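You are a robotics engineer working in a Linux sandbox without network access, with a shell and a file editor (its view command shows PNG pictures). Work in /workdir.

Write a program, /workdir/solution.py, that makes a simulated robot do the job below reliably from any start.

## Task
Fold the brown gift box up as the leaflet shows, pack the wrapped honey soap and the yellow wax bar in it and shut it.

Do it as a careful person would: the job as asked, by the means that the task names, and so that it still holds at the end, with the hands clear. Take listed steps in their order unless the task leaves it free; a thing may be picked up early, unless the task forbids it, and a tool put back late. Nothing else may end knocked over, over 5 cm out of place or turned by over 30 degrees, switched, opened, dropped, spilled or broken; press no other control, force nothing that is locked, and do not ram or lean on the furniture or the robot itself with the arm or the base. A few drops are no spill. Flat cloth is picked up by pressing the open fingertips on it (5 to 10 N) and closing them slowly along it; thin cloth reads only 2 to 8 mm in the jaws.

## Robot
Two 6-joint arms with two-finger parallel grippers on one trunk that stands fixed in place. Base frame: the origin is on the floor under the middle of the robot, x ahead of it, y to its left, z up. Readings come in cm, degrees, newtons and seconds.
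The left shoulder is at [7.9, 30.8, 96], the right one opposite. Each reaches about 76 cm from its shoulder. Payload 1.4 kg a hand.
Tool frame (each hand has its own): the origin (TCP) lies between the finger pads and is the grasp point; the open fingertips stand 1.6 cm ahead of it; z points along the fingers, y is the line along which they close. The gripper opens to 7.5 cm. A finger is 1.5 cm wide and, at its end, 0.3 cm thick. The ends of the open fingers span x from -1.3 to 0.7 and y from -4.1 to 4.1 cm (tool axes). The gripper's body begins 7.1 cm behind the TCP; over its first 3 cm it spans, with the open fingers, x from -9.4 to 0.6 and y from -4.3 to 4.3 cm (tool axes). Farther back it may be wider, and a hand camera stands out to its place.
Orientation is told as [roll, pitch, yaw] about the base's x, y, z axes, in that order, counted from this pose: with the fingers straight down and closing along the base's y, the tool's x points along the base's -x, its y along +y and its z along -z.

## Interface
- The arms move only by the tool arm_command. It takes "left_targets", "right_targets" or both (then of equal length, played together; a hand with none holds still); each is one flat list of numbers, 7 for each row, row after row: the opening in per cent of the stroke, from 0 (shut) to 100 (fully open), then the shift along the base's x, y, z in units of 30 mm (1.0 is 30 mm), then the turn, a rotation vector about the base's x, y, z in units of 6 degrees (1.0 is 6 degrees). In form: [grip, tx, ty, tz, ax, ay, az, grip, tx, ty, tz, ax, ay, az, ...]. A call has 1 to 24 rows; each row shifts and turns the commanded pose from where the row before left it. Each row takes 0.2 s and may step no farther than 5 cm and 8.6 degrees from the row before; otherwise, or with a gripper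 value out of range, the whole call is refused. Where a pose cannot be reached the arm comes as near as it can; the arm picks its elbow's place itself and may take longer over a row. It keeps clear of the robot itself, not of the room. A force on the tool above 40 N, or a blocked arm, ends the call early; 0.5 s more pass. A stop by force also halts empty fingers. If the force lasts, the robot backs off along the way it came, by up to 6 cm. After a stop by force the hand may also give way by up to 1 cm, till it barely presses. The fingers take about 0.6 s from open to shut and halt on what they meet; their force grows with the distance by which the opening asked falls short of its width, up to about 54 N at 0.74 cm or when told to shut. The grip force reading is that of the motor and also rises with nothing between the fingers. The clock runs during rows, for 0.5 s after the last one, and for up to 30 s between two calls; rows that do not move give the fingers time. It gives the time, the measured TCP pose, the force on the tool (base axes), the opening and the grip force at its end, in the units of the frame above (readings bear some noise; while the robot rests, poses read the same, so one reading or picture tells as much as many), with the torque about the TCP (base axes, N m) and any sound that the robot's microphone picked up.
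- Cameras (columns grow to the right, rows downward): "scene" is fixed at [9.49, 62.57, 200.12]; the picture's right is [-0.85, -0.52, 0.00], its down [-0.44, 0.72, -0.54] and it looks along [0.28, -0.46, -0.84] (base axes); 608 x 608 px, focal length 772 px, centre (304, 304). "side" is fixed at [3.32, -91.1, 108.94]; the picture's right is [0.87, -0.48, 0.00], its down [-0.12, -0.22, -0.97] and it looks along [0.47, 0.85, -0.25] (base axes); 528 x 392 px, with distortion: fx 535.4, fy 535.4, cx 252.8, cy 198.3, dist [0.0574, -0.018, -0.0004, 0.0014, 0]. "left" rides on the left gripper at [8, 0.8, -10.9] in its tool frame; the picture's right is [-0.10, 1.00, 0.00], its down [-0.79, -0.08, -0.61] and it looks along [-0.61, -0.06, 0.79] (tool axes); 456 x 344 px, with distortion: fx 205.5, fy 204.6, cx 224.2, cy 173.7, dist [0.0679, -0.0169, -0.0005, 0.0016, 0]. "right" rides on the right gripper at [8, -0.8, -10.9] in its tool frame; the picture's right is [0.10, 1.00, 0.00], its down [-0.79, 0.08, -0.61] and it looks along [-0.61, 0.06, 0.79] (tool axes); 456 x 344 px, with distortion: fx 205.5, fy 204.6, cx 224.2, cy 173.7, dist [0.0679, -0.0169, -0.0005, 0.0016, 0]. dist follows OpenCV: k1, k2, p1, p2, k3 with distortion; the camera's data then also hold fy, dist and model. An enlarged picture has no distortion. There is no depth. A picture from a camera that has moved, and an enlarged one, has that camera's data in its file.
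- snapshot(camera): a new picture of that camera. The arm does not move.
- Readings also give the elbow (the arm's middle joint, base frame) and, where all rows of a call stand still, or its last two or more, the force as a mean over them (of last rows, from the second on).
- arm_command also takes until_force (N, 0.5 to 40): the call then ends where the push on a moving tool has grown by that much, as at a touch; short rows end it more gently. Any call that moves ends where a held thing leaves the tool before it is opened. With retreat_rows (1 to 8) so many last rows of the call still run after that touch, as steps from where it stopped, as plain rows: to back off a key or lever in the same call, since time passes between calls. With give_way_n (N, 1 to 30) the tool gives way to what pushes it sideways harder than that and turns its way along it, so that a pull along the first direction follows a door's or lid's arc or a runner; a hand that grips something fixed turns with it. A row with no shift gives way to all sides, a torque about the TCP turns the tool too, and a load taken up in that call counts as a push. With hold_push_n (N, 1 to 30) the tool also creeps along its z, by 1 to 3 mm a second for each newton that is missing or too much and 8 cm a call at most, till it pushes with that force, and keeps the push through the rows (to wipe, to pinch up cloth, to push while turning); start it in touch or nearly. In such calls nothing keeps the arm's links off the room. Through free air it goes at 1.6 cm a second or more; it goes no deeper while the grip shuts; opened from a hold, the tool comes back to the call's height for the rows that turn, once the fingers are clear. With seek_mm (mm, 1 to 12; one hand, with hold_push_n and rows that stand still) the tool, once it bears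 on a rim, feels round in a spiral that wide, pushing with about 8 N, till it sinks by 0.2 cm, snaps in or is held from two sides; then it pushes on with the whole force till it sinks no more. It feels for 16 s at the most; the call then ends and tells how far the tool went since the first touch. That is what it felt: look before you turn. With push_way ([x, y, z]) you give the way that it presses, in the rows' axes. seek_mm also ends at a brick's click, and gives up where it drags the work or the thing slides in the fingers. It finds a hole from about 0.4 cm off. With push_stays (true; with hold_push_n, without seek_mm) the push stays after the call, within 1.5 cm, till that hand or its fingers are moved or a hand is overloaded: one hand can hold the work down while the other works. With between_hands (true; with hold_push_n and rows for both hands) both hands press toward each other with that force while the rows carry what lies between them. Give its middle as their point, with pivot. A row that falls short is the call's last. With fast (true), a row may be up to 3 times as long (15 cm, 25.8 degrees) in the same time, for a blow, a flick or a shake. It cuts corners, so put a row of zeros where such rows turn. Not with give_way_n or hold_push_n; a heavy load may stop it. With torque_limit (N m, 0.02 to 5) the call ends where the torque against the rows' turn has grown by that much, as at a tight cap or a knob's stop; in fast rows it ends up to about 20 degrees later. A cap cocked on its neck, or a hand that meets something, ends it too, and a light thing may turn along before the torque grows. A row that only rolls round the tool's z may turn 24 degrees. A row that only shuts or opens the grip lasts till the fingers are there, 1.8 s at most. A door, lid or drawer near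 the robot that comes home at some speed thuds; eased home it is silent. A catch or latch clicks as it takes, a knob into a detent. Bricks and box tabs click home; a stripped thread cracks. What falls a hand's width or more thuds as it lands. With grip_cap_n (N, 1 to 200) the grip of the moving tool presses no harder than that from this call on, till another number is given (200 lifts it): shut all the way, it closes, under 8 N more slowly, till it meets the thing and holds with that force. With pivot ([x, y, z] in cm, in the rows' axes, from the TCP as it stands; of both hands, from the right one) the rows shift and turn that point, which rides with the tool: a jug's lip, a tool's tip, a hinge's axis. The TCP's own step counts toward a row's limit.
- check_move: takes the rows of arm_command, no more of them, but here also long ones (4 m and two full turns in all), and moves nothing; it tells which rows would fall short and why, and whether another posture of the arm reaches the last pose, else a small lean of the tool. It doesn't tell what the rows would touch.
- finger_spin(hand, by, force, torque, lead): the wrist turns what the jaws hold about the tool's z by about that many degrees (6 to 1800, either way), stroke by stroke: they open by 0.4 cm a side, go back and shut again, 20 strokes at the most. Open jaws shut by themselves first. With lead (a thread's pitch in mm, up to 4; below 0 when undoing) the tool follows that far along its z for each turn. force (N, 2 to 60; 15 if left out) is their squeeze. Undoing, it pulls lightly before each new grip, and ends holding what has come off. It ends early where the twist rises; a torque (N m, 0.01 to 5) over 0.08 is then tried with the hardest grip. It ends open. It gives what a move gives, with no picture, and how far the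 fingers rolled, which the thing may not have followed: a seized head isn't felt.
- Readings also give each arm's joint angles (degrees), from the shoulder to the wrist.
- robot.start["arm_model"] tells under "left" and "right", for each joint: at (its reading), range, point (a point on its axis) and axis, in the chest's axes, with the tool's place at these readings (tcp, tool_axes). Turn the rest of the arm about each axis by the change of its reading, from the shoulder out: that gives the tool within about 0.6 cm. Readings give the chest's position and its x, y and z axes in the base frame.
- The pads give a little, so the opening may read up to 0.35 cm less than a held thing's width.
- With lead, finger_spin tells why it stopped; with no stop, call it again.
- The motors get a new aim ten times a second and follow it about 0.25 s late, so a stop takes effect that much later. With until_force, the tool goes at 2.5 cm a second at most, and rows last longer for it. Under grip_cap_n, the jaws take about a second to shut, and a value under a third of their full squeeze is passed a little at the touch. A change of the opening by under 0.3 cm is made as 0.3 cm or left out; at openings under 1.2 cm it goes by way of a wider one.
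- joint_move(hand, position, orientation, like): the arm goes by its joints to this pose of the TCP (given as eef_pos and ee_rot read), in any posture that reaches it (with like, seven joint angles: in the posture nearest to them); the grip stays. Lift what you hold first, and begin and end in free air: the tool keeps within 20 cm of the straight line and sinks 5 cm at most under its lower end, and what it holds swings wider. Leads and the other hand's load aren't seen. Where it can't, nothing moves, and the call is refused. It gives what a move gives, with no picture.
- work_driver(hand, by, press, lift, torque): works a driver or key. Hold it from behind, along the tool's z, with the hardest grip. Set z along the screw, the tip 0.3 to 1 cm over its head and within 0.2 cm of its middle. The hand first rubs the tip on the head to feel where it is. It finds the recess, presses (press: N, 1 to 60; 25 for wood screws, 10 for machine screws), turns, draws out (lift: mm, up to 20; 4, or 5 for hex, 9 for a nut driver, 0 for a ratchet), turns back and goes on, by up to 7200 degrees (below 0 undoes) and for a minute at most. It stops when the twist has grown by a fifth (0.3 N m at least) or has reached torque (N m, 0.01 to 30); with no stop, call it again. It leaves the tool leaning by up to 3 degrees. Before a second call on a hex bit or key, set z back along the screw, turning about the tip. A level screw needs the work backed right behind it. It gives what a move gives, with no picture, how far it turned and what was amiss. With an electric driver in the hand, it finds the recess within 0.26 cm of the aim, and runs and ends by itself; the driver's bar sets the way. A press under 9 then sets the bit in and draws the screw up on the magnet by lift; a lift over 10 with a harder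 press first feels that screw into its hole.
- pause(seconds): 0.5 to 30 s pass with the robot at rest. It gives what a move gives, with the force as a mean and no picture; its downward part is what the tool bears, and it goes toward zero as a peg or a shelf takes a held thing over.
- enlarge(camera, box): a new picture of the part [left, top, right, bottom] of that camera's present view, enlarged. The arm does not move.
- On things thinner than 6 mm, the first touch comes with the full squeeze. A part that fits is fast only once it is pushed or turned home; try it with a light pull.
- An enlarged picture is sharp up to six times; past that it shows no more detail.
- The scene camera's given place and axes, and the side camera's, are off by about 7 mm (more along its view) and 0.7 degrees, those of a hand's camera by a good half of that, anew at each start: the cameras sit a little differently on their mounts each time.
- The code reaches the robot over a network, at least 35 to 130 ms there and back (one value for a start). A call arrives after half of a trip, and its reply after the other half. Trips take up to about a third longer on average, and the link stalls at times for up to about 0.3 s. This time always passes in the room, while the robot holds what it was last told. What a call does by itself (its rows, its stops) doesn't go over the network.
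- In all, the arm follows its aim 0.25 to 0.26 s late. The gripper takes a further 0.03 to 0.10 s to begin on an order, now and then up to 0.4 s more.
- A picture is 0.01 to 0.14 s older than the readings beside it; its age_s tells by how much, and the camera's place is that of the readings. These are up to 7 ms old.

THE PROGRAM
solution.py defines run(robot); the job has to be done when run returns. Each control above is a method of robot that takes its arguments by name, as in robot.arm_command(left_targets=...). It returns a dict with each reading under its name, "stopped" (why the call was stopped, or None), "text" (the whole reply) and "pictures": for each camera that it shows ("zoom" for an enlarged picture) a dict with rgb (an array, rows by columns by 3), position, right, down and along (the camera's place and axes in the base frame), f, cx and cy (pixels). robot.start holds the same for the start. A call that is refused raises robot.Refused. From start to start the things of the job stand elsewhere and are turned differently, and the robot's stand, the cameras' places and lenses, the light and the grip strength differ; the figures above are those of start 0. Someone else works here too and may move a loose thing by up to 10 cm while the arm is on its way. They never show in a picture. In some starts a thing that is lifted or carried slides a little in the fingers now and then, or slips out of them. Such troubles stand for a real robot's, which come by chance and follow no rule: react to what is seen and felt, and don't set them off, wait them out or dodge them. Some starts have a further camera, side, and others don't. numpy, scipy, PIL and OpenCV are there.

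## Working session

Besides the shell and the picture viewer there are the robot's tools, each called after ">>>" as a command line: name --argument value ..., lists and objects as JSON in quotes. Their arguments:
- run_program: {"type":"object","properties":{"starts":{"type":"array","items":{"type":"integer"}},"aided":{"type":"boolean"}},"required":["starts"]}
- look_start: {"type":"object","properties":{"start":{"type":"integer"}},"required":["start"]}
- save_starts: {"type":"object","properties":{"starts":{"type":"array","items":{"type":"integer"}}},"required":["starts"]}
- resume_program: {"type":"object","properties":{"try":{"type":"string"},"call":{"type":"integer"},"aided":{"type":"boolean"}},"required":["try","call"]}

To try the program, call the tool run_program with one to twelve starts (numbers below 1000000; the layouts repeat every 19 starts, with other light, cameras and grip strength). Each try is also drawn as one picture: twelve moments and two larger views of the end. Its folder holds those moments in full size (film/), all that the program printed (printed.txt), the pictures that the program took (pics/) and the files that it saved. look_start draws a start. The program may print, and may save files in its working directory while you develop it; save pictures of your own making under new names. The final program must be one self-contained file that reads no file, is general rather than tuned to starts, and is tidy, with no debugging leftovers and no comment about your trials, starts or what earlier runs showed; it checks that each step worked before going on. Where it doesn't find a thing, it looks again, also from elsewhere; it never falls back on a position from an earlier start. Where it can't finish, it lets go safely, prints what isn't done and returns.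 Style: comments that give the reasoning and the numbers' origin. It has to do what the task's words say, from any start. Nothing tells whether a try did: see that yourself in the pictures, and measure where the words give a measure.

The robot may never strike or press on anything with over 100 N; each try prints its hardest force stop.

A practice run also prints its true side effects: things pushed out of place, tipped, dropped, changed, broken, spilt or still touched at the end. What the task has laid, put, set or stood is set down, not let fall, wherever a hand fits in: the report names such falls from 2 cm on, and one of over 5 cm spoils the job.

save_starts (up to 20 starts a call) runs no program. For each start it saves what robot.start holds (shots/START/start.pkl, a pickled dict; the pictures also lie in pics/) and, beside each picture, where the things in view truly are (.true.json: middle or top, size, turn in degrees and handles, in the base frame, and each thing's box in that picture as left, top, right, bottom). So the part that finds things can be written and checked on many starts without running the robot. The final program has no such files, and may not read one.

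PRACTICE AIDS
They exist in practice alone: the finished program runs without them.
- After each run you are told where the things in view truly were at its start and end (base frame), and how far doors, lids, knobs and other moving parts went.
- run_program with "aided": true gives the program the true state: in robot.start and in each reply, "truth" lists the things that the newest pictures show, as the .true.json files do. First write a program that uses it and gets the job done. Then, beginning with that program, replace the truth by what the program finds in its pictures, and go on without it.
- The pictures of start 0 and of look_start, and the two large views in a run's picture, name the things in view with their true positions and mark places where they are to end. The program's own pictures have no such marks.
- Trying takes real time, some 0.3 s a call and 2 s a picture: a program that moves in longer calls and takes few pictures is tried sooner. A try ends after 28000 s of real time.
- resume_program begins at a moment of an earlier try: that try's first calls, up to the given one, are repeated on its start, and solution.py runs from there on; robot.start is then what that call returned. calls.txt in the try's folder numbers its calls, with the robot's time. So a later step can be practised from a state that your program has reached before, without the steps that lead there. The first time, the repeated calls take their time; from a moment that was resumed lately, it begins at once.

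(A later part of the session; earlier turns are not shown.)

```bash
cd /workdir; cat src/lib0.py src/lib1.py src/lib3.py
```

```text
import numpy as np, cv2, pickle, time
from scipy.spatial.transform import Rotation as Rot
DOWN = np.diag([-1.0, 1.0, -1.0])
X,Y,Z=np.eye(3)
def rot(axis,deg):
    a=np.asarray(axis,float); return Rot.from_rotvec(a/np.linalg.norm(a)*np.radians(deg)).as_matrix()
def unit(v):
    v=np.asarray(v,float); return v/np.linalg.norm(v)
def axes(z,x):
    z=unit(z); x=np.asarray(x,float); x=unit(x-z*(x@z)); return np.stack([x,np.cross(z,x),z],1)
LOG=[]
def log(*a):
    s=' '.join(str(np.round(x,2).tolist()) if isinstance(x,(np.ndarray,float,list,tuple)) else str(x) for x in a)
    with open('log.txt','a') as f: f.write(s+'\n')
def proj(c,P):
    d=P-c['position']; z=d@c['along']; x=d@c['right']/z; y=d@c['down']/z
    if 'dist' in c:
        k1,k2,p1,p2,k3=c['dist']; r2=x*x+y*y; k=1+r2*(k1+r2*(k2+r2*k3))
        x,y=x*k+2*p1*x*y+p2*(r2+2*x*x),y*k+p1*(r2+2*y*y)+2*p2*x*y
    return np.stack([c['cx']+c['f']*x,c['cy']+c.get('fy',c['f'])*y],-1)
TABLE=74.0; T=0.28
def _m(p): return [(-u,v) for u,v in p]
def _sym(p): return p+_m(p)[::-1]
PANELS={'base':(None,None,None,_sym([(9.33,-5.4),(9.33,5.4)])),
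 'front':('base',(0,-5.4),(-1,0),_sym([(0.01,-10.63),(0.55,-10.78),(0.98,-11.2),(1.09,-11.71),(9.05,-11.71),(9.05,-5.4)])),
 'back':('base',(0,5.4),(1,0),_sym([(9.05,5.4),(9.05,11.75)])),
 'lid':('back',(0,11.69),(1,0),_sym([(8.3,11.69),(8.3,22.25)])),
 'tuck':('lid',(0,22.16),(1,0),_sym([(7.77,22.16),(7.77,25.78),(7.62,26.55),(7.05,27.35),(6.42,27.76),(5.55,27.94)]))}
for sd,s in (('R',1),('L',-1)):
    f=(lambda p:p) if s>0 else _m
    ear=[(9.0,5.77),(13.65,5.77),(14.02,6.17),(14.02,9.94),(11.48,11.37),(9.0,11.53)]
    PANELS['fear'+sd]=('front',(9*s,0),(0,-s),f([(u,-v) for u,v in ear]))
    PANELS['bear'+sd]=('back',(9*s,0),(0,-s),f(ear))
    PANELS['outer'+sd]=('base',(9.33*s,0),(0,-s),f([(9.33,-5.42),(9.95,-5.56),(15.72,-5.56),(15.72,5.56),(9.95,5.56),(9.33,5.42)]))
    PANELS['top'+sd]=('outer'+sd,(15.63*s,0),(0,-s),f([(15.63,-5.12),(16.31,-5.1),(16.31,5.1),(15.63,5.12)]))
    PANELS['inner'+sd]=('top'+sd,(16.31*s,0),(0,-s),f([(16.31,-5.1),(22.48,-4.82),(22.48,-3.93),(22.78,-3.68),(22.78,-2.0),(22.48,-1.78),(22.48,1.78),(22.78,2.0),(22.78,3.68),(22.48,3.93),(22.48,4.82),(16.31,5.1)]))
    PANELS['wing'+sd]=('lid',(8.17*s,0),(0,-s),f([(8.17,12.05),(9.12,12.16),(9.98,12.5),(10.92,13.12),(11.85,14.0),(12.82,15.2),(13.63,16.46),(13.63,19.66),(8.17,21.66)]))
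def H(R=np.eye(3),p=(0,0,0)):
    M=np.eye(4); M[:3,:3]=R; M[:3,3]=p; return M
def ap(M,P): return np.asarray(P,float)@M[:3,:3].T+M[:3,3]
def rodr(a,deg):
    t=np.radians(deg); K=np.array([[0,-a[2],a[1]],[a[2],0,-a[0]],[-a[1],a[0],0]]); return np.eye(3)+np.sin(t)*K+(1-np.cos(t))*K@K
def about(p,a,deg):
    R=rodr(a,deg); return H(R,p-R@p)
def box_frame(x,y,yaw): return H(rodr(Z,yaw),(x,y,TABLE))
def fold(ang):
    M={}
    for n,(par,p,a,_) in PANELS.items():
        M[n]=np.eye(4) if par is None else M[par]@about(np.array([*p,T/2]),np.array([*a,0.]),ang.get(n,0.))
    return M
def poly3(n,w): 
    p=np.array(PANELS[n][3]); return np.c_[p,np.full(len(p),w)]
def cam_pose(c): return H(np.stack([c['right'],c['down'],c['along']],1),c['position'])
def ortho(M):
    u,_,vt=np.linalg.svd(M[:3,:3]); return H(u@vt,M[:3,3])
def projM(c,M,P):
    d=(P-M[:3,3])@M[:3,:3]; z=np.maximum(d[...,2],0.5); x=d[...,0]/z; y=d[...,1]/z
    if 'dist' in c:
        k1,k2,p1,p2,k3=c['dist']; r2=np.minimum(x*x+y*y,2.6); k=1+r2*(k1+r2*(k2+r2*k3))
        x,y=x*k+2*p1*x*y+p2*(r2+2*x*x),y*k+p1*(r2+2*y*y)+2*p2*x*y
    return np.stack([c['cx']+c['f']*x,c['cy']+c.get('fy',c['f'])*y],-1)
def dens(P,step=0.7):
    out=[]
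    for a,b in zip(P,np.roll(P,-1,0)):
        n=max(1,int(np.linalg.norm(b-a)/step)); out+=[a+(b-a)*i/n for i in range(n)]
    return np.array(out)
def overlay(c,M,B,ang,scale=1,col=(255,0,255)):
    im=cv2.resize(c['rgb'],None,fx=scale,fy=scale,interpolation=cv2.INTER_CUBIC); F=fold(ang)
    for n in PANELS:
        q=projM(c,M,ap(B@F[n],dens(poly3(n,T))))*scale-0.5
        cv2.polylines(im,[np.round(np.clip(q,-3e3,3e3)*16).astype(np.int32)],True,col,1,cv2.LINE_AA,4)
    return im
class Kin:
    def __init__(s,start,h):
        m=start['arm_model'][h]; k=[0,1,3,4,5,6]; c=np.array(start['chest position'])
        s.q0=np.array(m['at'])[k]; s.pt=np.array(m['point'])[k]+c; s.ax=np.array([unit(m['axis'][i]) for i in k]); s.lim=np.array(m['range'])[k]
        s.T0=ortho(H(np.array(m['tool_axes']).T,np.array(m['tcp'])+c))
    def fk(s,q,full=False):
        M=np.eye(4); pts=[];axs=[]
        for i in range(6):
            pts.append(ap(M,s.pt[i])); axs.append(M[:3,:3]@s.ax[i]); M=M@about(s.pt[i],s.ax[i],q[i]-s.q0[i])
        return (M@s.T0,np.array(pts),np.array(axs)) if full else M@s.T0
    def jac(s,q):
        M,pts,axs=s.fk(q,True); return M,np.vstack([np.cross(axs,M[:3,3]-pts).T*np.pi/180,axs.T])
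    def ik(s,p,R,q):
        q=np.array(q,float)
        for _ in range(60):
            M,J=s.jac(q); e=np.r_[p-M[:3,3],Rot.from_matrix(R@M[:3,:3].T).as_rotvec(degrees=True)]
            if np.abs(e).max()<0.02: return q,True
            d=np.linalg.solve(J.T@J+1e-4*np.eye(6),J.T@e); q=np.clip(q+d*min(1,15/np.abs(d).max()),s.lim[:,0],s.lim[:,1])
        return q,False
def truth_box(tr):
    b=[t for t in tr if t['name']=='brown gift box'][0]; return b['centre'][0],b['centre'][1],b['yaw']
from collections import namedtuple
import re
def inv(M): return H(M[:3,:3].T,-M[:3,:3].T@M[:3,3])
def rv(R): return Rot.from_matrix(R).as_rotvec(degrees=True)
def diff(A,B): return np.r_[A[:3,3]-B[:3,3],rv(A[:3,:3]@B[:3,:3].T)]
def blend(A,B,t): return H(Rot.from_rotvec(rv(B[:3,:3]@A[:3,:3].T)*t,degrees=True).as_matrix()@A[:3,:3],A[:3,3]+(B[:3,3]-A[:3,3])*t)
TIP=np.array([0.05,0,1.6]); O3=np.zeros(3)
def at(p,R,local=TIP): return H(R,np.asarray(p,float)-R@np.asarray(local,float))
def shifted(M,d): return H(M[:3,:3],M[:3,3]+d)
To=namedtuple('To','pose gap force at',defaults=(None,)*4)
class Unreachable(Exception): pass
class Stopped(Exception): pass
class Arm(Kin):
    SIG=np.r_[[1.5,1.5,1.5,2,2.5,2.5],[.6,.6,.6,.8,1.2,.5],[.4,.4,.4,.7,.7,2.],[.01,.1,.15,.5,.7,.01]]
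    off=O3; K=np.array([80,80,80,10,10,10.]); DRAG=np.array([.06,.25,.12,.12,.2,.08])
    def __init__(s,start,h):
        Kin.__init__(s,start,h); s.h=h; s.side=1 if h=='left' else -1; s.par=np.zeros(24)
        s.eye=inv(s.read(start))@ortho(cam_pose(start['pictures'][h])); s.eye0=s.eye.copy()
        s.gap=min(7.5,start[h+'_gripper_width']); s.sync(start)
    def read(s,r): return H(Rot.from_euler('xyz',r[s.h+'_ee_rot'],degrees=True).as_matrix()@DOWN,r[s.h+'_eef_pos'])
    def joints(s,r): return np.array(r[s.h+'_joint angles'])[[0,1,3,4,5,6]]
    def sync(s,r):
        s.cmd=s.read(r); s.q=s.joints(r); s.goal=s.where(r); s.bias=np.zeros(6); s.force=O3; s.at=TIP; s.way=np.zeros(6)
    def load(s,q):
        M,pts,axs=s.fk(q,True); c=np.array([(pts[1]+pts[2])/2,(pts[2]+pts[3])/2,pts[4],pts[5],ap(M,[-4.4,0,-9])]); m=np.array([1.4,1,.45,.4,.7])
        return np.array([np.cross(m[max(j-1,0):]@(c[max(j-1,0):]-pts[j]),-Z)@axs[j] for j in range(6)])*.098
    def true(s,q,par=None,tau=None):
        p=s.par if par is None else par; tau=s.load(q) if tau is None else tau
        return shifted(nudge(s.fk(q+p[:6]+p[18:]*tau),p[6:12],np.array([35,0,80.]))@nudge(np.eye(4),p[12:18],np.zeros(3)),s.off)
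    def where(s,r,par=None):
        q=s.joints(r); return s.true(q,par)@inv(s.fk(q))@s.read(r)
    def solve(s,M,q,point=TIP):
        """joints that put the point where M has it; the turn gives way at a joint's limit"""
        q=np.array(q,float); lo,hi=s.lim[:,0]+2,s.lim[:,1]-2; w=np.array([1,1,1,.02,.02,.02])
        for _ in range(40):
            A=s.true(q); e=np.r_[ap(M,point)-ap(A,point),diff(M,A)[3:]]
            if np.abs(e).max()<0.02: break
            F,pts,axs=s.fk(q,True); J=np.vstack([np.cross(axs,ap(F,point)-pts).T*np.pi/180,axs.T])*w[:,None]
            for _ in range(3):
                d=np.linalg.solve(J.T@J+1e-6*np.eye(6),J.T@(e*w)); out=((q<=lo)&(d<0))|((q>=hi)&(d>0))
                if not out.any(): break
                J[:,out]=0
            if np.abs(d).max()<.01: break
            q=np.clip(q+d*min(1,10/np.abs(d).max()),lo,hi)
        return q,np.linalg.norm(e[:3]),np.linalg.norm(e[3:])
    def wind(s,q,force,point):
        M,pts,axs=s.fk(q,True); return np.degrees(np.cross(axs,ap(M,point)-pts)@force/100/s.K)
class Bot:
    def __init__(s,robot):
        s.robot=robot; s.r=robot.start; s.pics={}; s.data=[]
        s.L=Arm(s.r,'left'); s.R=Arm(s.r,'right'); s.n=0; s.cams={k:{a:b for a,b in v.items()} for k,v in s.r['pictures'].items()}; s.B=None; s.ang={}
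    def mark(s,name):
        d={k:v for k,v in s.__dict__.items() if k not in ('robot','pics','data')}
        for k in 'LR': d[k]=dict(d[k].__dict__)
        pickle.dump(d,open('state_%s.pkl'%name,'wb')); log('MARK',name,'call',s.n)
    def call(s,name,**kw):
        r=getattr(s.robot,name)(**kw); s.n+=1
        if 'left_eef_pos' in r:
            s.r=r; extra=[l for l in r['text'].split('\n') if not l.startswith(('t:','left_','right_','chest','left joints','right joints','stops so far'))]
            if extra: log('  >>',s.n,' | '.join(extra))
        return r
    def plan(s,a,wps,step,deg):
        rows=[]; worst=0; M0,g0,F0,q,way,P=a.goal,a.gap,a.force,a.q,a.way,a.at
        for w in wps:
            w=w if isinstance(w,To) else To(w)
            M1=M0 if w.pose is None else w.pose; g1=g0 if w.gap is None else w.gap; F1=F0 if w.force is None else np.array(w.force,float); P=P if w.at is None else np.array(w.at,float)
            d=diff(M1,M0); n=max(1,int(np.ceil(max(np.linalg.norm(d[:3])/step,np.linalg.norm(d[3:])/deg,np.linalg.norm(F1-F0)/3)-1e-6)))
            for i in range(1,n+1):
                M=blend(M0,M1,i/n); F=F0+(F1-F0)*i/n; g=g0+(g1-g0)*i/n
                q1,miss,turn=a.solve(M,q,P)
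                if miss>.4 or turn>40: log('UNREACH',a.h,M[:3,3],q1,miss,turn); raise Unreachable()
                if turn>.1: M=a.true(q1); worst=max(worst,turn)
                way=np.clip(way+(q1-q)/.3,-1,1); q=q1
                rows.append((a.fk(np.clip(q+a.bias+a.wind(q,F,P)+way*a.DRAG,a.lim[:,0],a.lim[:,1])),M,g,q,F,P,way))
            M0,g0,F0=M1,g1,F1
        if worst>3: log('  leans',a.h,round(worst),'last',round(turn))
        return rows
    def move(s,*jobs,step=3.0,deg=7.5,**opt):
        """move(arm,[poses],arm2,[poses])"""
        now=lambda a:(a.cmd,a.goal,a.gap,a.q,a.force,a.at,a.way)
        P={a:s.plan(a,w,step,deg) for a,w in zip(jobs[::2],jobs[1::2])}; n=max(map(len,P.values()))
        P={a:p+p[-1:]*(n-len(p)) for a,p in P.items()}; i=0; again=0
        while i<n:
            args={a.h+'_targets':[] for a in P}; sent=[]
            while i<n and len(sent)<24:
                D={a:diff(P[a][i][0],a.cmd) for a in P}; k=int(max(max(np.linalg.norm(d[:3])/4.8,np.linalg.norm(d[3:])/8.4) for d in D.values()))+1
                for a,d in D.items():
                    C=blend(a.cmd,P[a][i][0],1/k); _,a.goal,a.gap,a.q,a.force,a.at,a.way=P[a][i]; a.cmd=C
                    args[a.h+'_targets']+=[float(np.clip(a.gap/.075,0,100)),*map(float,d[:3]/k/3),*map(float,d[3:]/k/6)]
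                sent.append(i); i+=k==1
            r=s.call('arm_command',**args,**opt)
            if r['stopped'] and 'left the tool' in r['text'] and again<4:
                again+=1; i=sent[min(int(re.search(r'in row (\d+)',r['text']).group(1)),len(sent))-1]
                for a in (s.L,s.R):
                    if a not in P: P[a]=[now(a)]*n
                    a.cmd=a.read(r)
            elif r['stopped']:
                for a in (s.L,s.R): a.sync(r)
                raise Stopped(r['stopped'])
    def lag(s,a):
        M=a.where(s.r); return np.r_[ap(a.goal,a.at)-ap(M,a.at),diff(a.goal,M)[3:]]
    def trim(s,*arms,n=2,tol=0.06):
        for _ in range(n):
            jobs=[]
            for a in arms:
                if np.linalg.norm(s.lag(a)[:3])>tol: a.bias=a.bias+np.linalg.solve(a.jac(a.q)[1],diff(a.goal,a.where(s.r))); jobs+=[a,[To()]]
            if jobs: s.move(*jobs)
    def snap(s,name,cam,box=None):
        r=s.call('snapshot',camera=cam) if box is None else s.call('enlarge',camera=cam,box=[int(b) for b in box])
        p=dict(list(r['pictures'].values())[0]); p['truth']=r.get('truth'); p['read']={k:v for k,v in s.r.items() if k.startswith(('left_','right_'))}
        if cam in('left','right'): a=s.L if cam=='left' else s.R; p['M']=a.where(s.r)@a.eye
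        p['B']=s.B; p['cam']=cam; p['hands']={a.h:(a.where(s.r),s.r[a.h+'_gripper_width']) for a in (s.L,s.R)}
        if name: s.pics[name]=dict(p)
        return p
    def zoom(s,name,cam,P,half):
        c=s.cams[cam]; q=proj(c,np.array(P,float)); r=half*c['f']/np.linalg.norm(np.array(P)-c['position'])
        Hh,W=c['rgb'].shape[:2]; r=min(r,Hh/2); q=np.clip(q,r,[W-r,Hh-r])
        return s.snap(name,cam,[q[0]-r,q[1]-r,q[0]+r,q[1]+r])
    def peek(s,name,loc=(0,0,5),half=20,cams=('scene','side')):
        for c in cams:
            if c in s.cams: p=s.zoom(name+'_'+c[:2],c,ap(s.B,loc),half); note(s,p)
        log('PEEK',name,s.n,state(s))
    def save(s): pickle.dump(s.pics,open('pics.pkl','wb')); pickle.dump(s.data,open('data.pkl','wb'))
def restore(robot,path):
    b=Bot.__new__(Bot); b.robot=robot; b.pics={}; b.data=[]; b.__dict__.update(pickle.load(open('/workdir/runs/'+path,'rb')))
    for k in 'LR':
        a=Arm.__new__(Arm); a.__dict__.update(getattr(b,k)); setattr(b,k,a)
        if not hasattr(a,'gap'): a.gap=a.grip*.075; a.bias=np.zeros(6); a.force=O3; a.at=TIP; a.way=np.zeros(6)
    return b
NAMES={'front wall':'front','back wall':'back','lid':'lid','tuck flap':'tuck'}
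for _s,_k in (('left','L'),('right','R')): NAMES.update({_s+' front ear':'fear'+_k,_s+' back ear':'bear'+_k,_s+' outer wall':'outer'+_k,_s+' wall top':'top'+_k,_s+' inner wall':'inner'+_k,_s+' lid wing':'wing'+_k})
def note(b,c):
    b.fresh=set(getattr(b,'fresh',()))
    for t in c['truth'] or []:
        if t['name']=='brown gift box': b.tb=t; b.fresh.add('box')
        elif t['name'][15:] in NAMES and 'now' in t: b.ang[NAMES[t['name'][15:]]]=t['now']; b.fresh.add(NAMES[t['name'][15:]])
r1=lambda x:' '.join('%.1f'%k for k in x)
def state(b):
    s=' '.join('%s=%.0f'%(k,v) for k,v in sorted(b.ang.items()) if k in b.fresh and abs(v)>.7 and abs(v-getattr(b,'told',{}).get(k,0))>.7)
    b.told={**getattr(b,'told',{}),**{k:v for k,v in b.ang.items() if k in b.fresh}}
    if 'box' in b.fresh: s+=' | box '+r1([*ap(inv(b.B),b.tb['centre'])[:2],(b.tb['yaw']-np.degrees(np.arctan2(b.B[1,0],b.B[0,0]))+180)%360-180])+(' tilt %s'%b.tb['tilt'] if b.tb['tilt'] else '')
    b.fresh=set(); return s
def tell(b,name,a):
    M=a.where(b.r); Rb=b.B[:3,:3].T; lag=b.lag(a)
    return '%s %s%d tip %s lag %s (%.0f) F %s w %.2f'%(name,a.h[0],b.n,r1(ap(inv(b.B),ap(M,a.at))),r1(Rb@lag[:3]),np.linalg.norm(lag[3:]),' '.join('%.0f'%k for k in Rb@b.r[a.h+'_contact_force']),b.r[a.h+'_gripper_width'])
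def cam(b,name,a,box=None,also=None):
    c=b.snap(name,a.h,box); note(b,c); log(tell(b,name,a),'|',state(b),*(['| other lag',r1(b.B[:3,:3].T@b.lag(also)[:3])] if also else []))
def pol(c,a,r): return c[0]+r*np.cos(np.radians(a)),c[1]+r*np.sin(np.radians(a))
def tip_pixels(c,M,width):
    """the two fingertips' ends in an enlarged picture over the card; M: camera in tool frame"""
    g=cv2.GaussianBlur(c['rgb'][...,0].astype(np.float32),(0,0),1.0); out=[]; s=c['f']/14.4
    for y in (-1,1):
        q=projM(c,M,np.array([0.6,y*(width/2+.15),1.55])); x0,y0=np.maximum(q-1.3*s,0).astype(int); x1,y1=(q+[1.3*s,2*s]).astype(int)
        w=g[y0:y1,x0:x1]; m=(w<(np.percentile(w,5)+np.median(w[:int(.4*s)]))/2).astype(np.uint8)
        n,l,st,_=cv2.connectedComponentsWithStats(m); m=l==1+np.argmax(st[1:,4])
        top=np.argmax(m.sum(1)>=2); k=int(.25*s); xs=np.nonzero(m[top:top+k])[1]
        out.append([x0+xs.mean()+.5,y0+top])
    return np.array(out)
def calibrate(b,arm,views):
    from scipy.optimize import least_squares
    D=[(arm.joints(r),inv(arm.fk(arm.joints(r)))@arm.read(r),arm.load(arm.joints(r)),M@inv(arm.eye)) for r,M in views]
    def res(p): return np.array([diff(arm.true(q,p,tau)@E,M) for q,E,tau,M in D])
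    w=np.array([1/.08]*3+[1/.25]*3)
    s=least_squares(lambda p:np.r_[(res(p)*w).ravel(),p/arm.SIG],arm.par,loss='soft_l1'); arm.par=s.x
    log('cal',arm.h,'rms',np.sqrt((res(s.x)**2).mean(0)),'par',s.x)
U,V,W=X,Y,Z
```

```bash
cd /workdir; cat exp/ops.py; echo ------; cat exp/e29.py; echo -----; cat src/lib2.py; cat exp/cal.py; cat mk.sh lg.sh sheet.py L.py G.py
```

```text
def sense(b,camera='scene'):
    c=b.snap(None,camera); note(b,c); log('sense',state(b)); b.B=box_frame(*b.tb['centre'][:2],b.tb['yaw'])
class Crease:
    """working frame at a crease: e outward, w up, t along the crease (away from the robot)"""
    def __init__(s,B,origin,out):
        s.o=ap(B,[*origin,0]); s.e=B[:3,:3]@[*out,0]; t=np.cross(Z,s.e); s.t=t*np.sign(t[0]); s.y=np.sign(np.cross(-Z,-s.t)@s.e)
    def pad(s,gap): return np.array([0.05,s.y*gap/2,1.6])
    def pose(s,e,w,lean,t=0,gap=0,back=0,swing=0):
        """gap>0: the outer finger's pad tip is at (e,w); gap<0: the inner finger's"""
        k=np.radians(lean); R=rot(Z,swing*np.sign(np.cross(s.e,-s.t)[2]))@axes(-np.sin(k)*s.e-np.cos(k)*Z,-s.t)@rot(Y,-back)
        return at(s.o+e*s.e+w*Z+t*s.t,R,s.pad(gap))
    def arc(s,a,r,lean,**k): return s.pose(*pol((0,T/2),a,r),lean,**k)
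    def normal(s,a): return -np.sin(np.radians(a))*s.e+np.cos(np.radians(a))*Z

def yaw_of(B): return np.degrees(np.arctan2(B[1,0],B[0,0]))
def natural(a,p,lean=0):
    """fingertip at p, fin along the arm, leaning back toward the shoulder"""
    d=np.array(p)-[6,30*a.side,0]; return at(p,rot(Z,np.degrees(np.arctan2(d[1],d[0]))*.6)@rot(Y,-lean)@DOWN)
def reaches(a,poses,margin=4):
    q=np.array([-25*a.side,25,75,40,90,-25*a.side]); m=99
    for M in poses:
        q,ok=a.ik(M[:3,3],M[:3,:3],q); m=min(m,(q-a.lim[:,0]).min(),(a.lim[:,1]-q).min()) if ok else -1
        if m<margin: return 0
    return m
def slide(b,a,path,press,mu,w):
    """fingertip along path (poses at height 0), pressing"""
    up=lambda M,h:shifted(M,h*Z)
    b.move(a,[To(up(path[0],8),0,at=TIP),up(path[0],w+.9)]); b.move(a,[up(path[0],w),To(force=-press*Z)],step=.4)
    tips=[ap(M,TIP) for M in path]
    b.move(a,[To(up(M,w),force=press*(mu*unit(q-p)-Z)) for M,p,q in zip(path[1:],tips,tips[1:])],step=1.5); log(tell(b,'slid',a))
    M=a.where(b.r); b.move(a,[To(M,force=-press*Z),To(force=O3),up(M,1),up(M,8)])
def turn_blank(b,deg):
    c=np.array([0,5.7,0]); best=None
    for m in (1,-1):
        for p,n in (((19.5,-4.95),(0,1)),((19.5,4.95),(0,-1)),((7.77,24.3),(-1,0)),((13.63,18),(-1,0)),((14.02,-8),(-1,0))):
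            p=np.array([m*p[0],p[1],0]); n=np.array([m*n[0],n[1],0.]); w=np.cross(p-c,n)[2]/13.6**2
            if w*deg<0: continue
            pivot=c+np.cross(Z,n)/w; k=int(abs(deg)/8)+1
            pts=[ap(b.B,p-2*n)]+[ap(b.B@about(pivot,Z,deg*i/k),p-.5*n) for i in range(k+1)]
            for a in (b.L,b.R):
                path=[natural(a,q,10) for q in pts]
                if min(q[0] for q in pts)>25 and reaches(a,path) and (best is None or abs(w)>best[0]): best=abs(w),a,path
    slide(b,best[1],best[2],3,.8,0); return best[1]
def shift_blank(b,a,spot,d):
    p=ap(b.B,[*spot,0]); k=int(np.linalg.norm(d)/3)+1
    slide(b,a,[natural(a,p+np.array([*d,0])*i/k,10) for i in range(k+1)],6,.7,T)
def park(b,a): b.move(a,[at((30,a.side*30,90),DOWN)])
def prelift(b,a,c,length,t=0,tilt=22,press=19,squeeze=14):
    e=length+.4-7.5; P=lambda w,lean,gap=7.5:c.pose(e,w,lean,t,-gap)
    b.move(a,[To(P(7,3),7.5,at=c.pad(-7.5)),P(1,3)],step=2.5); b.trim(a,n=1)
    b.move(a,[P(T,3),To(force=-6*Z)],step=.4); level(b,a,T); b.move(a,[To(force=-press*Z)])
    b.move(a,[To(gap=g) for g in (7.1,6.7,6.3,5.5,0,0,0)],grip_cap_n=squeeze); w=b.r[a.h+'_gripper_width']; log(tell(b,'shut',a))
    b.move(a,[To(P(T,-tilt,w+.4),at=c.pad(-w))],deg=4); cam(b,'pre',a)
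    b.move(a,[To(gap=7.5,force=-6*Z),To(force=O3),To()],grip_cap_n=200); b.move(a,[P(1,-tilt),P(6,-tilt)],step=2); cam(b,'set',a)
def hold(b,a,P,press=18,flat=True):
    b.move(a,[To(P(8),0,at=TIP),P(1.2)],step=2.5); b.move(a,[P(T+.1),To(force=-6*Z)],step=.4); flat and level(b,a,T); b.move(a,[To(force=-press*Z)])
def let_go(b,*arms):
    jobs=[]
    for a in arms: a.bias=np.zeros(6); M=a.where(b.r); jobs+=[a,[To(M,force=a.force*[0,0,.5]),To(force=O3)]]
    b.move(*jobs)
def rub_up(b,a,c,length,t,top,push,lean=8,g=3,moment=36):
    P=lambda e,w,k=0:c.pose(e,w,lean-k,t,g)
    b.move(a,[To(P(length+.8,5),g,at=c.pad(g)),P(length+.8,1)]); b.move(a,[P(length+.8,0),To(force=-5*Z)],step=.4); level(b,a,0)
    b.move(a,[To(P(length,0),force=-6*Z-4*c.e),To(P(length-.5,0),force=-8*Z-(push+2)*c.e)],step=.4); log(tell(b,'touch',a))
    sweep(b,a,[To(P(*pol((0,0),k,length-.6),k),force=-push*c.normal(k-90)+min(k/12,1)*moment/length*c.normal(k)) for k in np.linspace(0,top,7)[1:]],'rub',step=.8); a.bias*=0
    b.move(a,[To(P(*pol((0,0),top,length),top),force=O3),P(length+1.5,length*np.sin(np.radians(top)))]); cam(b,'set',a)
def on_flap(c,a,r,lean,moment,t=0,gap=0,steer=False):
    """fingertip on the outer face of a flap at angle a"""
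    n=c.normal(a); beta=np.clip(155-a,0,22)*np.clip((a-90)/30,0,1)*steer; F=moment/r/np.cos(np.radians(beta))*c.normal(a+beta)
    off=T/2+(0 if gap else .3*abs(np.cos(np.radians(a-90+lean))))
    return To(shifted(c.arc(a,r,lean,t=t,gap=gap),-off*n+.03*F),gap,F,c.pad(gap))
def lowest(b,a):
    M=a.where(b.r); g=b.r[a.h+'_gripper_width']/2
    return min(ap(M,[x,y,1.6])[2] for x in (-.55,.7) for y in (-g-.3,g+.3))-TABLE
def level(b,a,w):
    d=w-(lowest(b,a)-.02*a.force[2]); a.off=a.off+d*Z; a.goal=shifted(a.goal,d*Z); log('level',a.h,d,a.off)
def scoop(b,a,c,length,t,g=0,depth=1.2,lean=45,h=.45):
    P=lambda e,w:c.pose(e,w,lean,t,g)
    b.move(a,[To(P(length+1.2,5),g,at=c.pad(g)),P(length+1.2,1.3)]); b.move(a,[P(length+1.2,h)],step=.4); b.trim(a)
    b.move(a,[P(length-.3,h),To(P(length-depth,h+.15),force=-1.5*c.e)],step=.4); cam(b,'under',a)

def steer(b,a,gain=.7):
    a.bias=a.bias+gain*np.linalg.solve(a.jac(a.q)[1],np.r_[b.lag(a)[:3],0,0,0])
def sweep(b,a,wps,name,also=None,each=2,step=.6):
    for i in range(0,len(wps),each):
        b.move(a,wps[i:i+each],step=step); steer(b,a)
        if name: cam(b,name+str(i),a,also=also)
def unload(b,a,c,top,lean,moment,t=0,r=5):
    a.bias*=0; b.move(a,[on_flap(c,k,r,lean,moment*max(0,k-top*.58)/(top*.42),t) for k in np.linspace(top,top*.45,6)],step=.8)
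def back_wall(b,K,F):
    k=Crease(b.B,(0,5.4),(0,1))
    for i in range(2): prelift(b,K,Crease(b.B,(0,22.16),(0,1)),5.78,0,tilt=22+8*i); sense(b,K.h)
    k=Crease(b.B,(0,5.4),(0,1)); hold(b,F,lambda w:k.pose(-8.8,w,-52),18)
    scoop(b,K,k,22.5,0,depth=1.3,h=.5)
    b.move(K,[To(k.arc(a,r,l),force=1.3*k.normal(a)) for a,r,l in ((8,20.5,55),(20,19.8,62),(35,19.5,62),(50,19.5,62),(65,19.5,62),(80,19,62))],step=1.2); cam(b,'b80',K,also=F); assert b.ang['back']>50
    b.move(K,[on_flap(k,a,r,62,24) for a,r in ((80,15),(78,10),(78,7),(78,5))],step=1); cam(b,'slid',K,also=F)
    sweep(b,K,[on_flap(k,a,5,l,m) for a,l,m in ((85,60,24),(95,60,24),(107,55,24),(118,50,24),(128,45,24),(135,40,24),(139,40,26),(141,40,30))],'b',F); b.peek('b140')
    b.call('pause',seconds=25); unload(b,K,k,140,52,24); b.move(K,[To(k.pose(9,9,50),force=O3)]); cam(b,'back',K)
    let_go(b,F); b.move(F,[k.pose(-10,3,-52),k.pose(-20,8,-45)])
def front_wall(b,F,K):
    c=Crease(b.B,(0,-5.4),(0,-1)); k=Crease(b.B,(0,5.4),(0,1)); t=-1.8
    b.move(K,[k.pose(11,18,30),k.pose(8,25,25),k.pose(-2,25,20),k.pose(-2,20.5,20)])
    b.move(K,[k.arc(65,20.6,20)],step=.5); b.peek('tipped')
    b.move(F,[To(c.pose(8.5,3,50,t),0,O3,TIP),c.pose(8,.9,50,t)],step=1.5); b.move(F,[c.pose(5,.9,50,t)],step=.6); cam(b,'under',F)
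    b.move(K,[k.pose(2,20.5,20)],step=.6); b.move(K,[k.pose(-2,17,15,2.2)])
    hold(b,K,lambda w:k.pose(-4.8+w*.3,w,18,2.2),22,False); cam(b,'held',K)
    sweep(b,F,[on_flap(c,a,5,l,m,t) for a,l,m in [(a,52,26 if a<30 else 19) for a in range(20,126,15)]+[(132,52,19),(136,52,20),(139,52,22),(141,52,26)]],'f',K); b.peek('f140')
    b.call('pause',seconds=25); unload(b,F,c,140,52,18,t); b.move(F,[To(c.pose(7,8,45),force=O3)]); cam(b,'front',F)
    let_go(b,K); b.move(K,[k.pose(-4,8,15,2.2),k.pose(-6,14,10)])
def swing_box(b,K,goal):
    c=Crease(b.B,(0,-5.4),(0,-1)); t=-3*np.sign(c.t@(goal[:3,1]))*0+3; P=lambda w:c.pose(.5,w,0,t)
    b.move(K,[To(P(10),4,O3,TIP),P(3.5)],step=1.5); b.move(K,[To(gap=0),To(),To()],grip_cap_n=20); log(tell(b,'pinch',K))
    G=inv(b.B)@K.goal; b.move(K,[shifted(blend(b.B,goal,k)@G,.3*Z) for k in np.linspace(0,1,13)],step=1.5,deg=5); b.trim(K); log(tell(b,'swung',K))
    b.move(K,[To(gap=4),To(),To()],grip_cap_n=200); b.move(K,[shifted(K.goal,9*Z)])
def side_frame(b,a):
    s=np.sign(b.B[1,0])*a.side; return Crease(b.B,(9.33*s,0),(s,0)),'R' if s>0 else 'L'
def ear(b,a,sg,wall,top=3.3):
    c,name=side_frame(b,a); lean,swing=(62,30) if sg>0 else (58,3); w=1.9
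    P=lambda e,d,w=w,a=86:c.pose(e,w,lean,sg*(5.4+w/np.tan(np.radians(a))-d),swing=swing)
    n=lambda k:-sg*np.cos(np.radians(k))*c.t-np.sin(np.radians(k))*c.e
    out=-2-4*np.cos(np.radians(wall))
    b.move(a,[To(P(9,out,7),0,O3,TIP),P(7,out),P(3,out)],step=2)
    sweep(b,a,[To(P(3,0),force=1.5*n(0)),To(P(3,1.5),force=2*n(20)),To(P(2,2.9),force=2*n(45)),To(P(0,3.1),force=2.3*n(80)),To(P(-2,3.1),force=2.3*n(100)),To(P(-top,3.1),force=2.3*n(110))],'ear%s%+d_'%(name,sg))
    b.call('pause',seconds=20); a.bias*=0
    b.move(a,[To(P(0,3.1),force=O3),P(4,3.1),P(8,3,4)],step=1); cam(b,'set%s%+d'%(name,sg),a)
def hold_floor(b,a,press=18,e=-6.5):
    c,_=side_frame(b,a); hold(b,a,lambda w:c.pose(e+.4*w,w,22,-2.6,back=8),press)
def leave_floor(b,a):
    c,_=side_frame(b,a); let_go(b,a); b.move(a,[c.pose(-4,9,22,-2.6,back=8),c.pose(6,12,30,-2.6,back=8)])
def right_back(b,a):
    c,_=side_frame(b,a); P=lambda e,k:c.pose(e,12.5*np.sin(np.radians(k)),62,5.4+12.5*np.cos(np.radians(k))+.8,swing=10)
    b.move(a,[To(P(14,75),0,O3,TIP),P(9,58),P(2.8,58)],step=2); b.move(a,[P(2.8,k) for k in (70,80,93)],step=.7); cam(b,'righted',a); b.move(a,[P(2.8,75),P(8,75)],step=1); cam(b,'rset',a)
def pinch_front(b,a,wall=87):
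    c,_=side_frame(b,a); s=c.e@b.B[:3,0]; k=np.radians(25)
    R=rot(b.B[:3,0],90-wall)@axes(-np.sin(k)*c.e-np.cos(k)*Z,c.e)
    p=ap(b.B,[-2.6*s,-5.4-3.6*np.cos(np.radians(wall)),3.7]); M=at(p,R)
    b.move(a,[To(shifted(M,7*Z-.7*c.t),5,O3,TIP),shifted(M,-.5*c.t)],step=1.5); b.move(a,[To(M,0)]+[To()]*4,grip_cap_n=25); log(tell(b,'pinch',a)); return M
def raise_side(b,a,o):
    c,name=side_frame(b,a); t=-3.2; M=pinch_front(b,o)
    b.move(o,[shifted(M,1.8*Z)],step=.5)
    P=lambda e,w:c.pose(e,w,50,t)
    b.move(a,[To(P(16,5),0,O3,TIP),P(15.5,.9)],step=1.5); b.move(a,[P(11.3,.9)],step=.8); cam(b,'under',a)
    b.move(o,[shifted(M,.3*Z),To(gap=3),To(),To()],step=.5); M=shifted(M,-7*c.e); b.move(o,[M,To(gap=0)]+[To()]*4+[To(force=-12*Z)],step=1.5); sense(b,a.h); c,name=side_frame(b,a)
    sweep(b,a,[To(P(*pol((0,.1),k,11.2)),force=1.3*c.normal(k)) for k in (15,35,55,75,90)],None); a.bias*=0
    b.move(a,[To(P(*pol((0,.1),k,11.2)),force=O3) for k in (70,50,35)]+[P(15,6),P(15,13)],step=1.5); cam(b,'raised',a)
def roll_side(b,a,o):
    c,name=side_frame(b,a); t=-3.2
    P=lambda e,w,lean=50,g=0:c.pose(e,w,lean,t,-g,back=8*(50-lean)/50)
    b.move(a,[To(P(16,12),0,O3,TIP),P(15,5,58),P(*pol((0,0),32,10.5),58)],step=2)
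    sweep(b,a,[To(P(*pol((0,.1),k,11)),force=1.1*c.normal(k)) for k in (55,75,90,98)],'up',o)
    def roll(phi,r,lean,slack=None,g=None,f=3.5):
        e,w=pol(pol((0,6.44),min(phi-20,160),.68),phi,r); n=c.normal(phi); e+=.14*np.sin(np.radians(phi))+.3*(phi<180); w-=.14*np.cos(np.radians(phi))
        g=slack-e if g is None else g
        return To(P(e,w,lean,g),g,f*(n if phi<=200 else n[2]*Z),c.pad(-g))
    sweep(b,a,[roll(120,4.5,40,g=2),roll(140,4.5,28,g=4),roll(160,4.3,14,g=6),roll(180,4.2,4,g=6.2)],'roll',o)
    sweep(b,a,[roll(195,4.1,0,1.0),roll(210,4,0,.6),roll(225,3.8,0,.3),roll(240,3.6,0,.14),roll(255,3.4,0,.14)],'die',o,each=1)
    b.move(a,[To(P(-.82,3.3,0,.96),0,O3,c.pad(-.96))]+[To()]*5,grip_cap_n=9); cam(b,'click',a,also=o); b.mark('click')
    b.move(a,[To(P(-.82,2.8,0,.96),force=-18*Z)],step=.3); cam(b,'down',a)
    b.move(a,[To(force=O3)]); b.move(a,[To()]*4,grip_cap_n=50); cam(b,'hard',a)
    b.move(a,[To(gap=3),To(),To()],grip_cap_n=200); a.bias*=0; b.move(a,[P(-1.8,9,0,3)],step=1); cam(b,'off',a)
def unpinch(b,o):
    b.move(o,[To(force=O3),To(gap=4),To(),To()],grip_cap_n=200); b.move(o,[shifted(o.goal,8*Z)],step=1.5)
------
def run(robot):
    b=restore(robot,'047_start15/state_ears.pkl')
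    try:
        raise_side(b,b.R,b.L); right_back(b,b.R); sense(b); b.mark('raised'); roll_side(b,b.R,b.L); unpinch(b,b.L); park(b,b.L); park(b,b.R); sense(b); b.peek('end'); b.mark('side1')
    finally: b.save()
-----
from scipy.ndimage import map_coordinates
def _samples(step=0.6):
    out={}
    for n in PANELS:
        P=poly3(n,0.); area=np.sum(P[:,0]*np.roll(P[:,1],-1)-P[:,1]*np.roll(P[:,0],-1)); pts=[];tan=[]
        for a,b in zip(P,np.roll(P,-1,0)):
            L=np.linalg.norm(b-a)
            if L<0.5: continue
            k=max(1,int(L/step))
            for i in range(k): pts.append(a+(b-a)*(i+.5)/k); tan.append((b-a)/L*np.sign(area))
        tan=np.array(tan); out[n]=(np.array(pts),tan,np.cross(tan,Z))
    return out
SAMPLES=_samples()
def prep(c):
    if 'hue' not in c:
        im=cv2.GaussianBlur(c['rgb'].astype(np.float32),(0,0),0.7)+6
        c['hue']=np.log(im[...,0]/im[...,1]); c['sat']=np.log(im[...,1]/im[...,2]); c['val']=im[...,1]
    return c
def model_mask(c,M,B,F):
    m=np.zeros(c['rgb'].shape[:2],np.uint8)
    for n in PANELS:
        for w in (0,T):
            q=projM(c,M,ap(B@F[n],dens(poly3(n,w),1.5)))-0.5
            cv2.fillPoly(m,[np.round(np.clip(q,-3e3,3e3)*16).astype(np.int32)],1,cv2.LINE_8,4)
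    return m
def find_edges(c,M,B,ang,reach):
    """silhouette points of the model matched to card/table borders; reach in cm"""
    prep(c); F=fold(ang); mask=model_mask(c,M,B,F); h,w=mask.shape
    names=[];loc=[];Q=[];N=[];S=[]
    for n,(p,t,o) in SAMPLES.items():
        A=B@F[n]; q0=projM(c,M,ap(A,p)); q1=projM(c,M,ap(A,p+[0,0,T]))
        d=projM(c,M,ap(A,p+0.05*t))-q0; d/=np.linalg.norm(d,axis=1)[:,None]+1e-9; nn=np.c_[d[:,1],-d[:,0]]
        nn*=np.sign(((projM(c,M,ap(A,p+0.05*o))-q0)*nn).sum(1))[:,None]
        up=((q1-q0)*nn).sum(1)>0; q=np.where(up[:,None],q1,q0); z=(ap(A,p)-M[:3,3])@M[:3,2]
        e=np.floor(q+nn*2.5).astype(int); ok=(z>3)&(e[:,0]>2)&(e[:,0]<w-3)&(e[:,1]>2)&(e[:,1]<h-3)
        ok[ok]=mask[e[ok,1],e[ok,0]]==0
        names+=[n]*ok.sum(); loc.append((p+up[:,None]*[0,0,T])[ok]); Q.append(q[ok]); N.append(nn[ok]); S.append(c['f']/z[ok])
    names=np.array(names); loc,Q,N,S=map(np.concatenate,(loc,Q,N,S))
    if len(Q)==0: return names,loc,Q,N,S,0
    r=np.maximum(reach*S,2.5); K=int(min(r.max(),80))+5; k=np.arange(-K,K+1)
    P=Q[:,None]+N[:,None]*k[None,:,None]-0.5
    get=lambda a: map_coordinates(c[a],[P[...,1],P[...,0]],order=1,mode='constant',cval=0)
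    hue,sat=get('hue'),get('sat')
    card=(hue>0.08)&(hue<0.42)&(sat>0.12); green=(hue<-0.08)&(sat>-0.02)
    cross=(hue[:,3:-4]>0)&(hue[:,4:-3]<=0)&(card[:,1:-6]|card[:,:-7])&green[:,6:-1]&green[:,7:]
    pos=k[3:-4]+hue[:,3:-4]/np.maximum(hue[:,3:-4]-hue[:,4:-3],1e-6)
    cost=np.where(cross&(np.abs(pos)<=r[:,None]),np.abs(pos),1e9); j=cost.argmin(1); i=np.arange(len(j)); ok=cost[i,j]<1e8
    return names[ok],loc[ok],(Q+N*pos[i,j][:,None])[ok],N[ok],S[ok],len(Q)
def fit(cams,state,x0,sig,reaches=(2,1.5,1,0.6,0.4,0.3,0.2,0.2),prior=None):
    """state(x)->(camera poses,B,ang); residuals in cm at the card"""
    x=np.array(x0,float); prior=x.copy() if prior is None else prior; sig=np.array(sig,float)
    for reach in reaches:
        Ms,B,ang=state(x); E=[find_edges(c,M,B,ang,reach) for c,M in zip(cams,Ms)]
        def res(x):
            Ms,B,ang=state(x); F=fold(ang); out=[]
            for c,M,(names,loc,Q,N,S,_) in zip(cams,Ms,E):
                P=np.empty_like(loc)
                for n in set(names): P[names==n]=ap(B@F[n],loc[names==n])
                out.append(((projM(c,M,P)-Q)*N).sum(1)/S)
            return np.concatenate(out)
        r=res(x); J=np.stack([(res(x+np.eye(len(x))[i]*0.01)-r)/0.01 for i in range(len(x))],1); d=np.zeros(len(x))
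        for _ in range(5):
            e=r+J@d; w=1/(1+(e/(0.3*reach))**2)**2/(0.15+0.3*reach)**2
            A=J.T@(J*w[:,None])+np.diag(1/sig**2); d=np.linalg.solve(A,-J.T@(w*r)-(x-prior)/sig**2)
        x=x+d
    e=r+J@d
    return x,dict(n=len(e),of=sum(k[5] for k in E),rms=float(np.sqrt(np.mean(e**2))) if len(e) else 9,sd=np.sqrt(np.diag(np.linalg.inv(A))))
def nudge(M,x,p):
    R=Rot.from_rotvec(x[3:6],degrees=True).as_matrix(); return H(R,p-R@p+x[:3])@M
from scipy.optimize import least_squares
def do_cal(b):
    B=b.B; c0=np.array([34,0,TABLE])
    for arm in (b.R,b.L):
        s=arm.side; views=[]
        b.move(arm,[(at(B[:3,3]+[-3,0,12],DOWN),100),at(B[:3,3]+[-3,0,6],DOWN)])
        c=b.snap(arm.h+'tips',arm.h,[140,105,310,232]); q=tip_pixels(c,arm.eye0,7.5)
        P=np.array([[.6,-3.9,1.55],[.6,3.9,1.55]]); f=least_squares(lambda d:(projM(c,shifted(arm.eye0,d),P)-q).ravel(),np.zeros(3))
        arm.eye=shifted(arm.eye0,f.x); log('eye',arm.h,f.x,f.fun); b.pics[arm.h+'tips']['q']=q
        poses=[(0,0,13,5,0,0),(3,6,12,25,0,45),(0,8,13,20,0,90),(8,2,11,10,-20,0),(2,0,12,35,-10,-30),(0,4,13,10,0,-50),(-3,8,10,50,0,0),(2,12,13,-5,10,50)]
        for i,(x,y,z,rx,ry,rz) in enumerate(poses):
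            M=at(c0+[x,s*y,z],rot(X,-s*rx)@rot(Y,ry)@rot(Z,-s*rz)@DOWN)
            b.move(arm,[(M,100)])
            c=b.snap(arm.h+'c%d'%i,arm.h); M0=c['M']; p=ap(M0@inv(arm.eye),TIP)
            x,info=fit([c],lambda x:([nudge(M0,x,p)],B,{}),np.zeros(6),[1,1,1,5,5,5],reaches=(3,3,2,2,1.5,1,.6,.4,.3,.2,.2) if i<2 else (1.5,1,.6,.4,.3,.2,.2))
            log('view',i,x,info['n'],info['of'],info['rms']); views.append((c['read'],nudge(M0,x,p)))
            if i in (0,3,7): calibrate(b,arm,views); arm.sync(b.r)
        b.move(arm,[at((30,s*35,92),DOWN)])
#!/bin/bash
cat src/lib0.py src/lib1.py src/lib2.py src/lib3.py "$@" > solution.py
#!/bin/bash
d=$(ls -d /workdir/runs/* | tail -1); echo $d; grep -v '^cal\|^view\|^eye' $d/log.txt | cut -c1-${1:-220}
import sys,glob,pickle,numpy as np,cv2
from PIL import Image
# usage: sheet.py run|last cols size [names...]
run=sys.argv[1]
d=sorted(glob.glob('runs/*'))[-1] if run=='last' else sorted(glob.glob('runs/%s*'%run))[-1]
P=pickle.load(open(d+'/pics.pkl','rb')); cols=int(sys.argv[2]); S=int(sys.argv[3])
names=[n for n in P if len(sys.argv)==4 or any(n.startswith(a) for a in sys.argv[4:])]
T=[]
for n in names:
    im=P[n]['rgb']; h,w=im.shape[:2]; im=cv2.resize(im,(S,int(h*S/w)),interpolation=cv2.INTER_AREA)
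    cv2.putText(im,n,(3,16),0,0.55,(255,255,0),2); T.append(im)
rows=[]
for i in range(0,len(T),cols):
    r=T[i:i+cols]; H=max(t.shape[0] for t in r); row=np.zeros((H,S*cols,3),np.uint8)
    for j,t in enumerate(r): row[:t.shape[0],j*S:(j+1)*S]=t
    rows.append(row)
Image.fromarray(np.vstack(rows)).save('pics/sheet.png'); print(d,len(T))
import glob
from PIL import Image
for f in ('lib0','lib1','lib2','lib3'): exec(open('/workdir/src/%s.py'%f).read())
np.set_printoptions(precision=2,suppress=True,linewidth=160)
def load(run='last'):
    d=sorted(glob.glob('/workdir/runs/*'))[-1] if run=='last' else sorted(glob.glob('/workdir/runs/%s*'%run))[-1]
    return pickle.load(open(d+'/pics.pkl','rb'))
def tile(T,cols,S=None):
    if S: T=[cv2.resize(t,(S,int(t.shape[0]*S/t.shape[1])),interpolation=cv2.INTER_AREA) for t in T]
    h=max(t.shape[0] for t in T); w=max(t.shape[1] for t in T); W=np.zeros((h*((len(T)+cols-1)//cols),w*cols,3),np.uint8)
    for i,t in enumerate(T): W[i//cols*h:i//cols*h+t.shape[0],i%cols*w:i%cols*w+t.shape[1]]=t
    Image.fromarray(W).save('/workdir/pics/sheet.png')
def readT(r,h): return H(Rot.from_euler('xyz',r[h+'_ee_rot'],degrees=True).as_matrix()@DOWN,r[h+'_eef_pos'])
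from L import *
exec(open('/workdir/exp/ops.py').read())
def log(*a): pass
S=pickle.load(open('/workdir/shots/15/start.pkl','rb')); AL=Arm(S,'left'); AR=Arm(S,'right')
def reach(a,M):
    for q0 in ([-35*a.side,30,80,40,90,-35*a.side],[-10*a.side,20,60,20,50,-10*a.side],[-50*a.side,50,120,60,90,0]):
        q,ok=a.ik(M[:3,3],M[:3,:3],q0)
        if ok: return q,min((q-a.lim[:,0]).min(),(a.lim[:,1]-q).min())
    return q,-1
def grip_pts(gap):
    P=[];N=[]
    for s in np.r_[0:3:.3,3:7.3:.6]:
        wd=np.interp(s,[0,1,3,5,6,6.8,7.3],[1.25,2.05,3.7,5.6,7.1,10,10]); th=np.interp(s,[0,2.7,7.2],[.3,.65,2.1])
        for x in np.linspace(.7-wd,.7,max(3,int(wd/.6))):
            for sg in (-1,1):
                for y in (0,th): P.append((x,sg*(gap/2+y),1.6-s)); N.append('tip' if s<1 else 'finger')
    for x in np.linspace(-9.4,.6,11):
        for y in np.linspace(-4.3,4.3,9):
            for z in (-7.1,-10.1): P.append((x,y,z)); N.append('body')
    for z in np.arange(-10,-24,-1.5):
        for t in np.arange(0,6.28,.5): P.append((-4.4+3.1*np.cos(t),3.1*np.sin(t),z)); N.append('wrist')
    for x in np.arange(0,6,1.):
        for y in (-1,1): P.append((x,y,-12.5)); N.append('stick')
    for x in (6,8,10):
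        for y in (-2.5,0,2.5):
            for z in (-9.5,-13): P.append((x,y,z)); N.append('cam')
    return np.array(P),np.array(N)
def pdist(P,n):
    poly=np.array(PANELS[n][3],np.float32); d=np.array([-cv2.pointPolygonTest(poly,(float(x),float(y)),True) for x,y in P[:,:2]]); h=np.abs(P[:,2]-T/2)-T/2
    return np.where((d>0)|(h>0),np.hypot(np.maximum(d,0),np.maximum(h,0)),np.maximum(d,h))
def clear(M,gap,B,ang,lim=1.0,skip=()):
    P,N=grip_pts(gap); P=ap(M,P); F=fold(ang); out=[]
    for n in PANELS:
        if n in skip: continue
        Q=ap(inv(B@F[n]),P); near=np.abs(Q[:,2])<lim+.3
        if near.any():
            d=pdist(Q[near],n)
            for part in set(N[near]):
                m=d[N[near]==part].min()
                if m<lim: out.append('%s/%s %.1f'%(n,part,m))
    k=N!='tip'; z=P[k,2].min()-TABLE
    if z<.5: out.append('table/%s %.1f'%(N[k][P[k,2].argmin()],z))
    low=P[P[:,2]<91]
    if len(low) and low[:,0].min()<19.5: out.append('robot x=%.1f'%low[:,0].min())
    return out
def apart(M1,g1,M2,g2):
    from scipy.spatial import cKDTree
    return cKDTree(ap(M1,grip_pts(g1)[0])).query(ap(M2,grip_pts(g2)[0]))[0].min()
```

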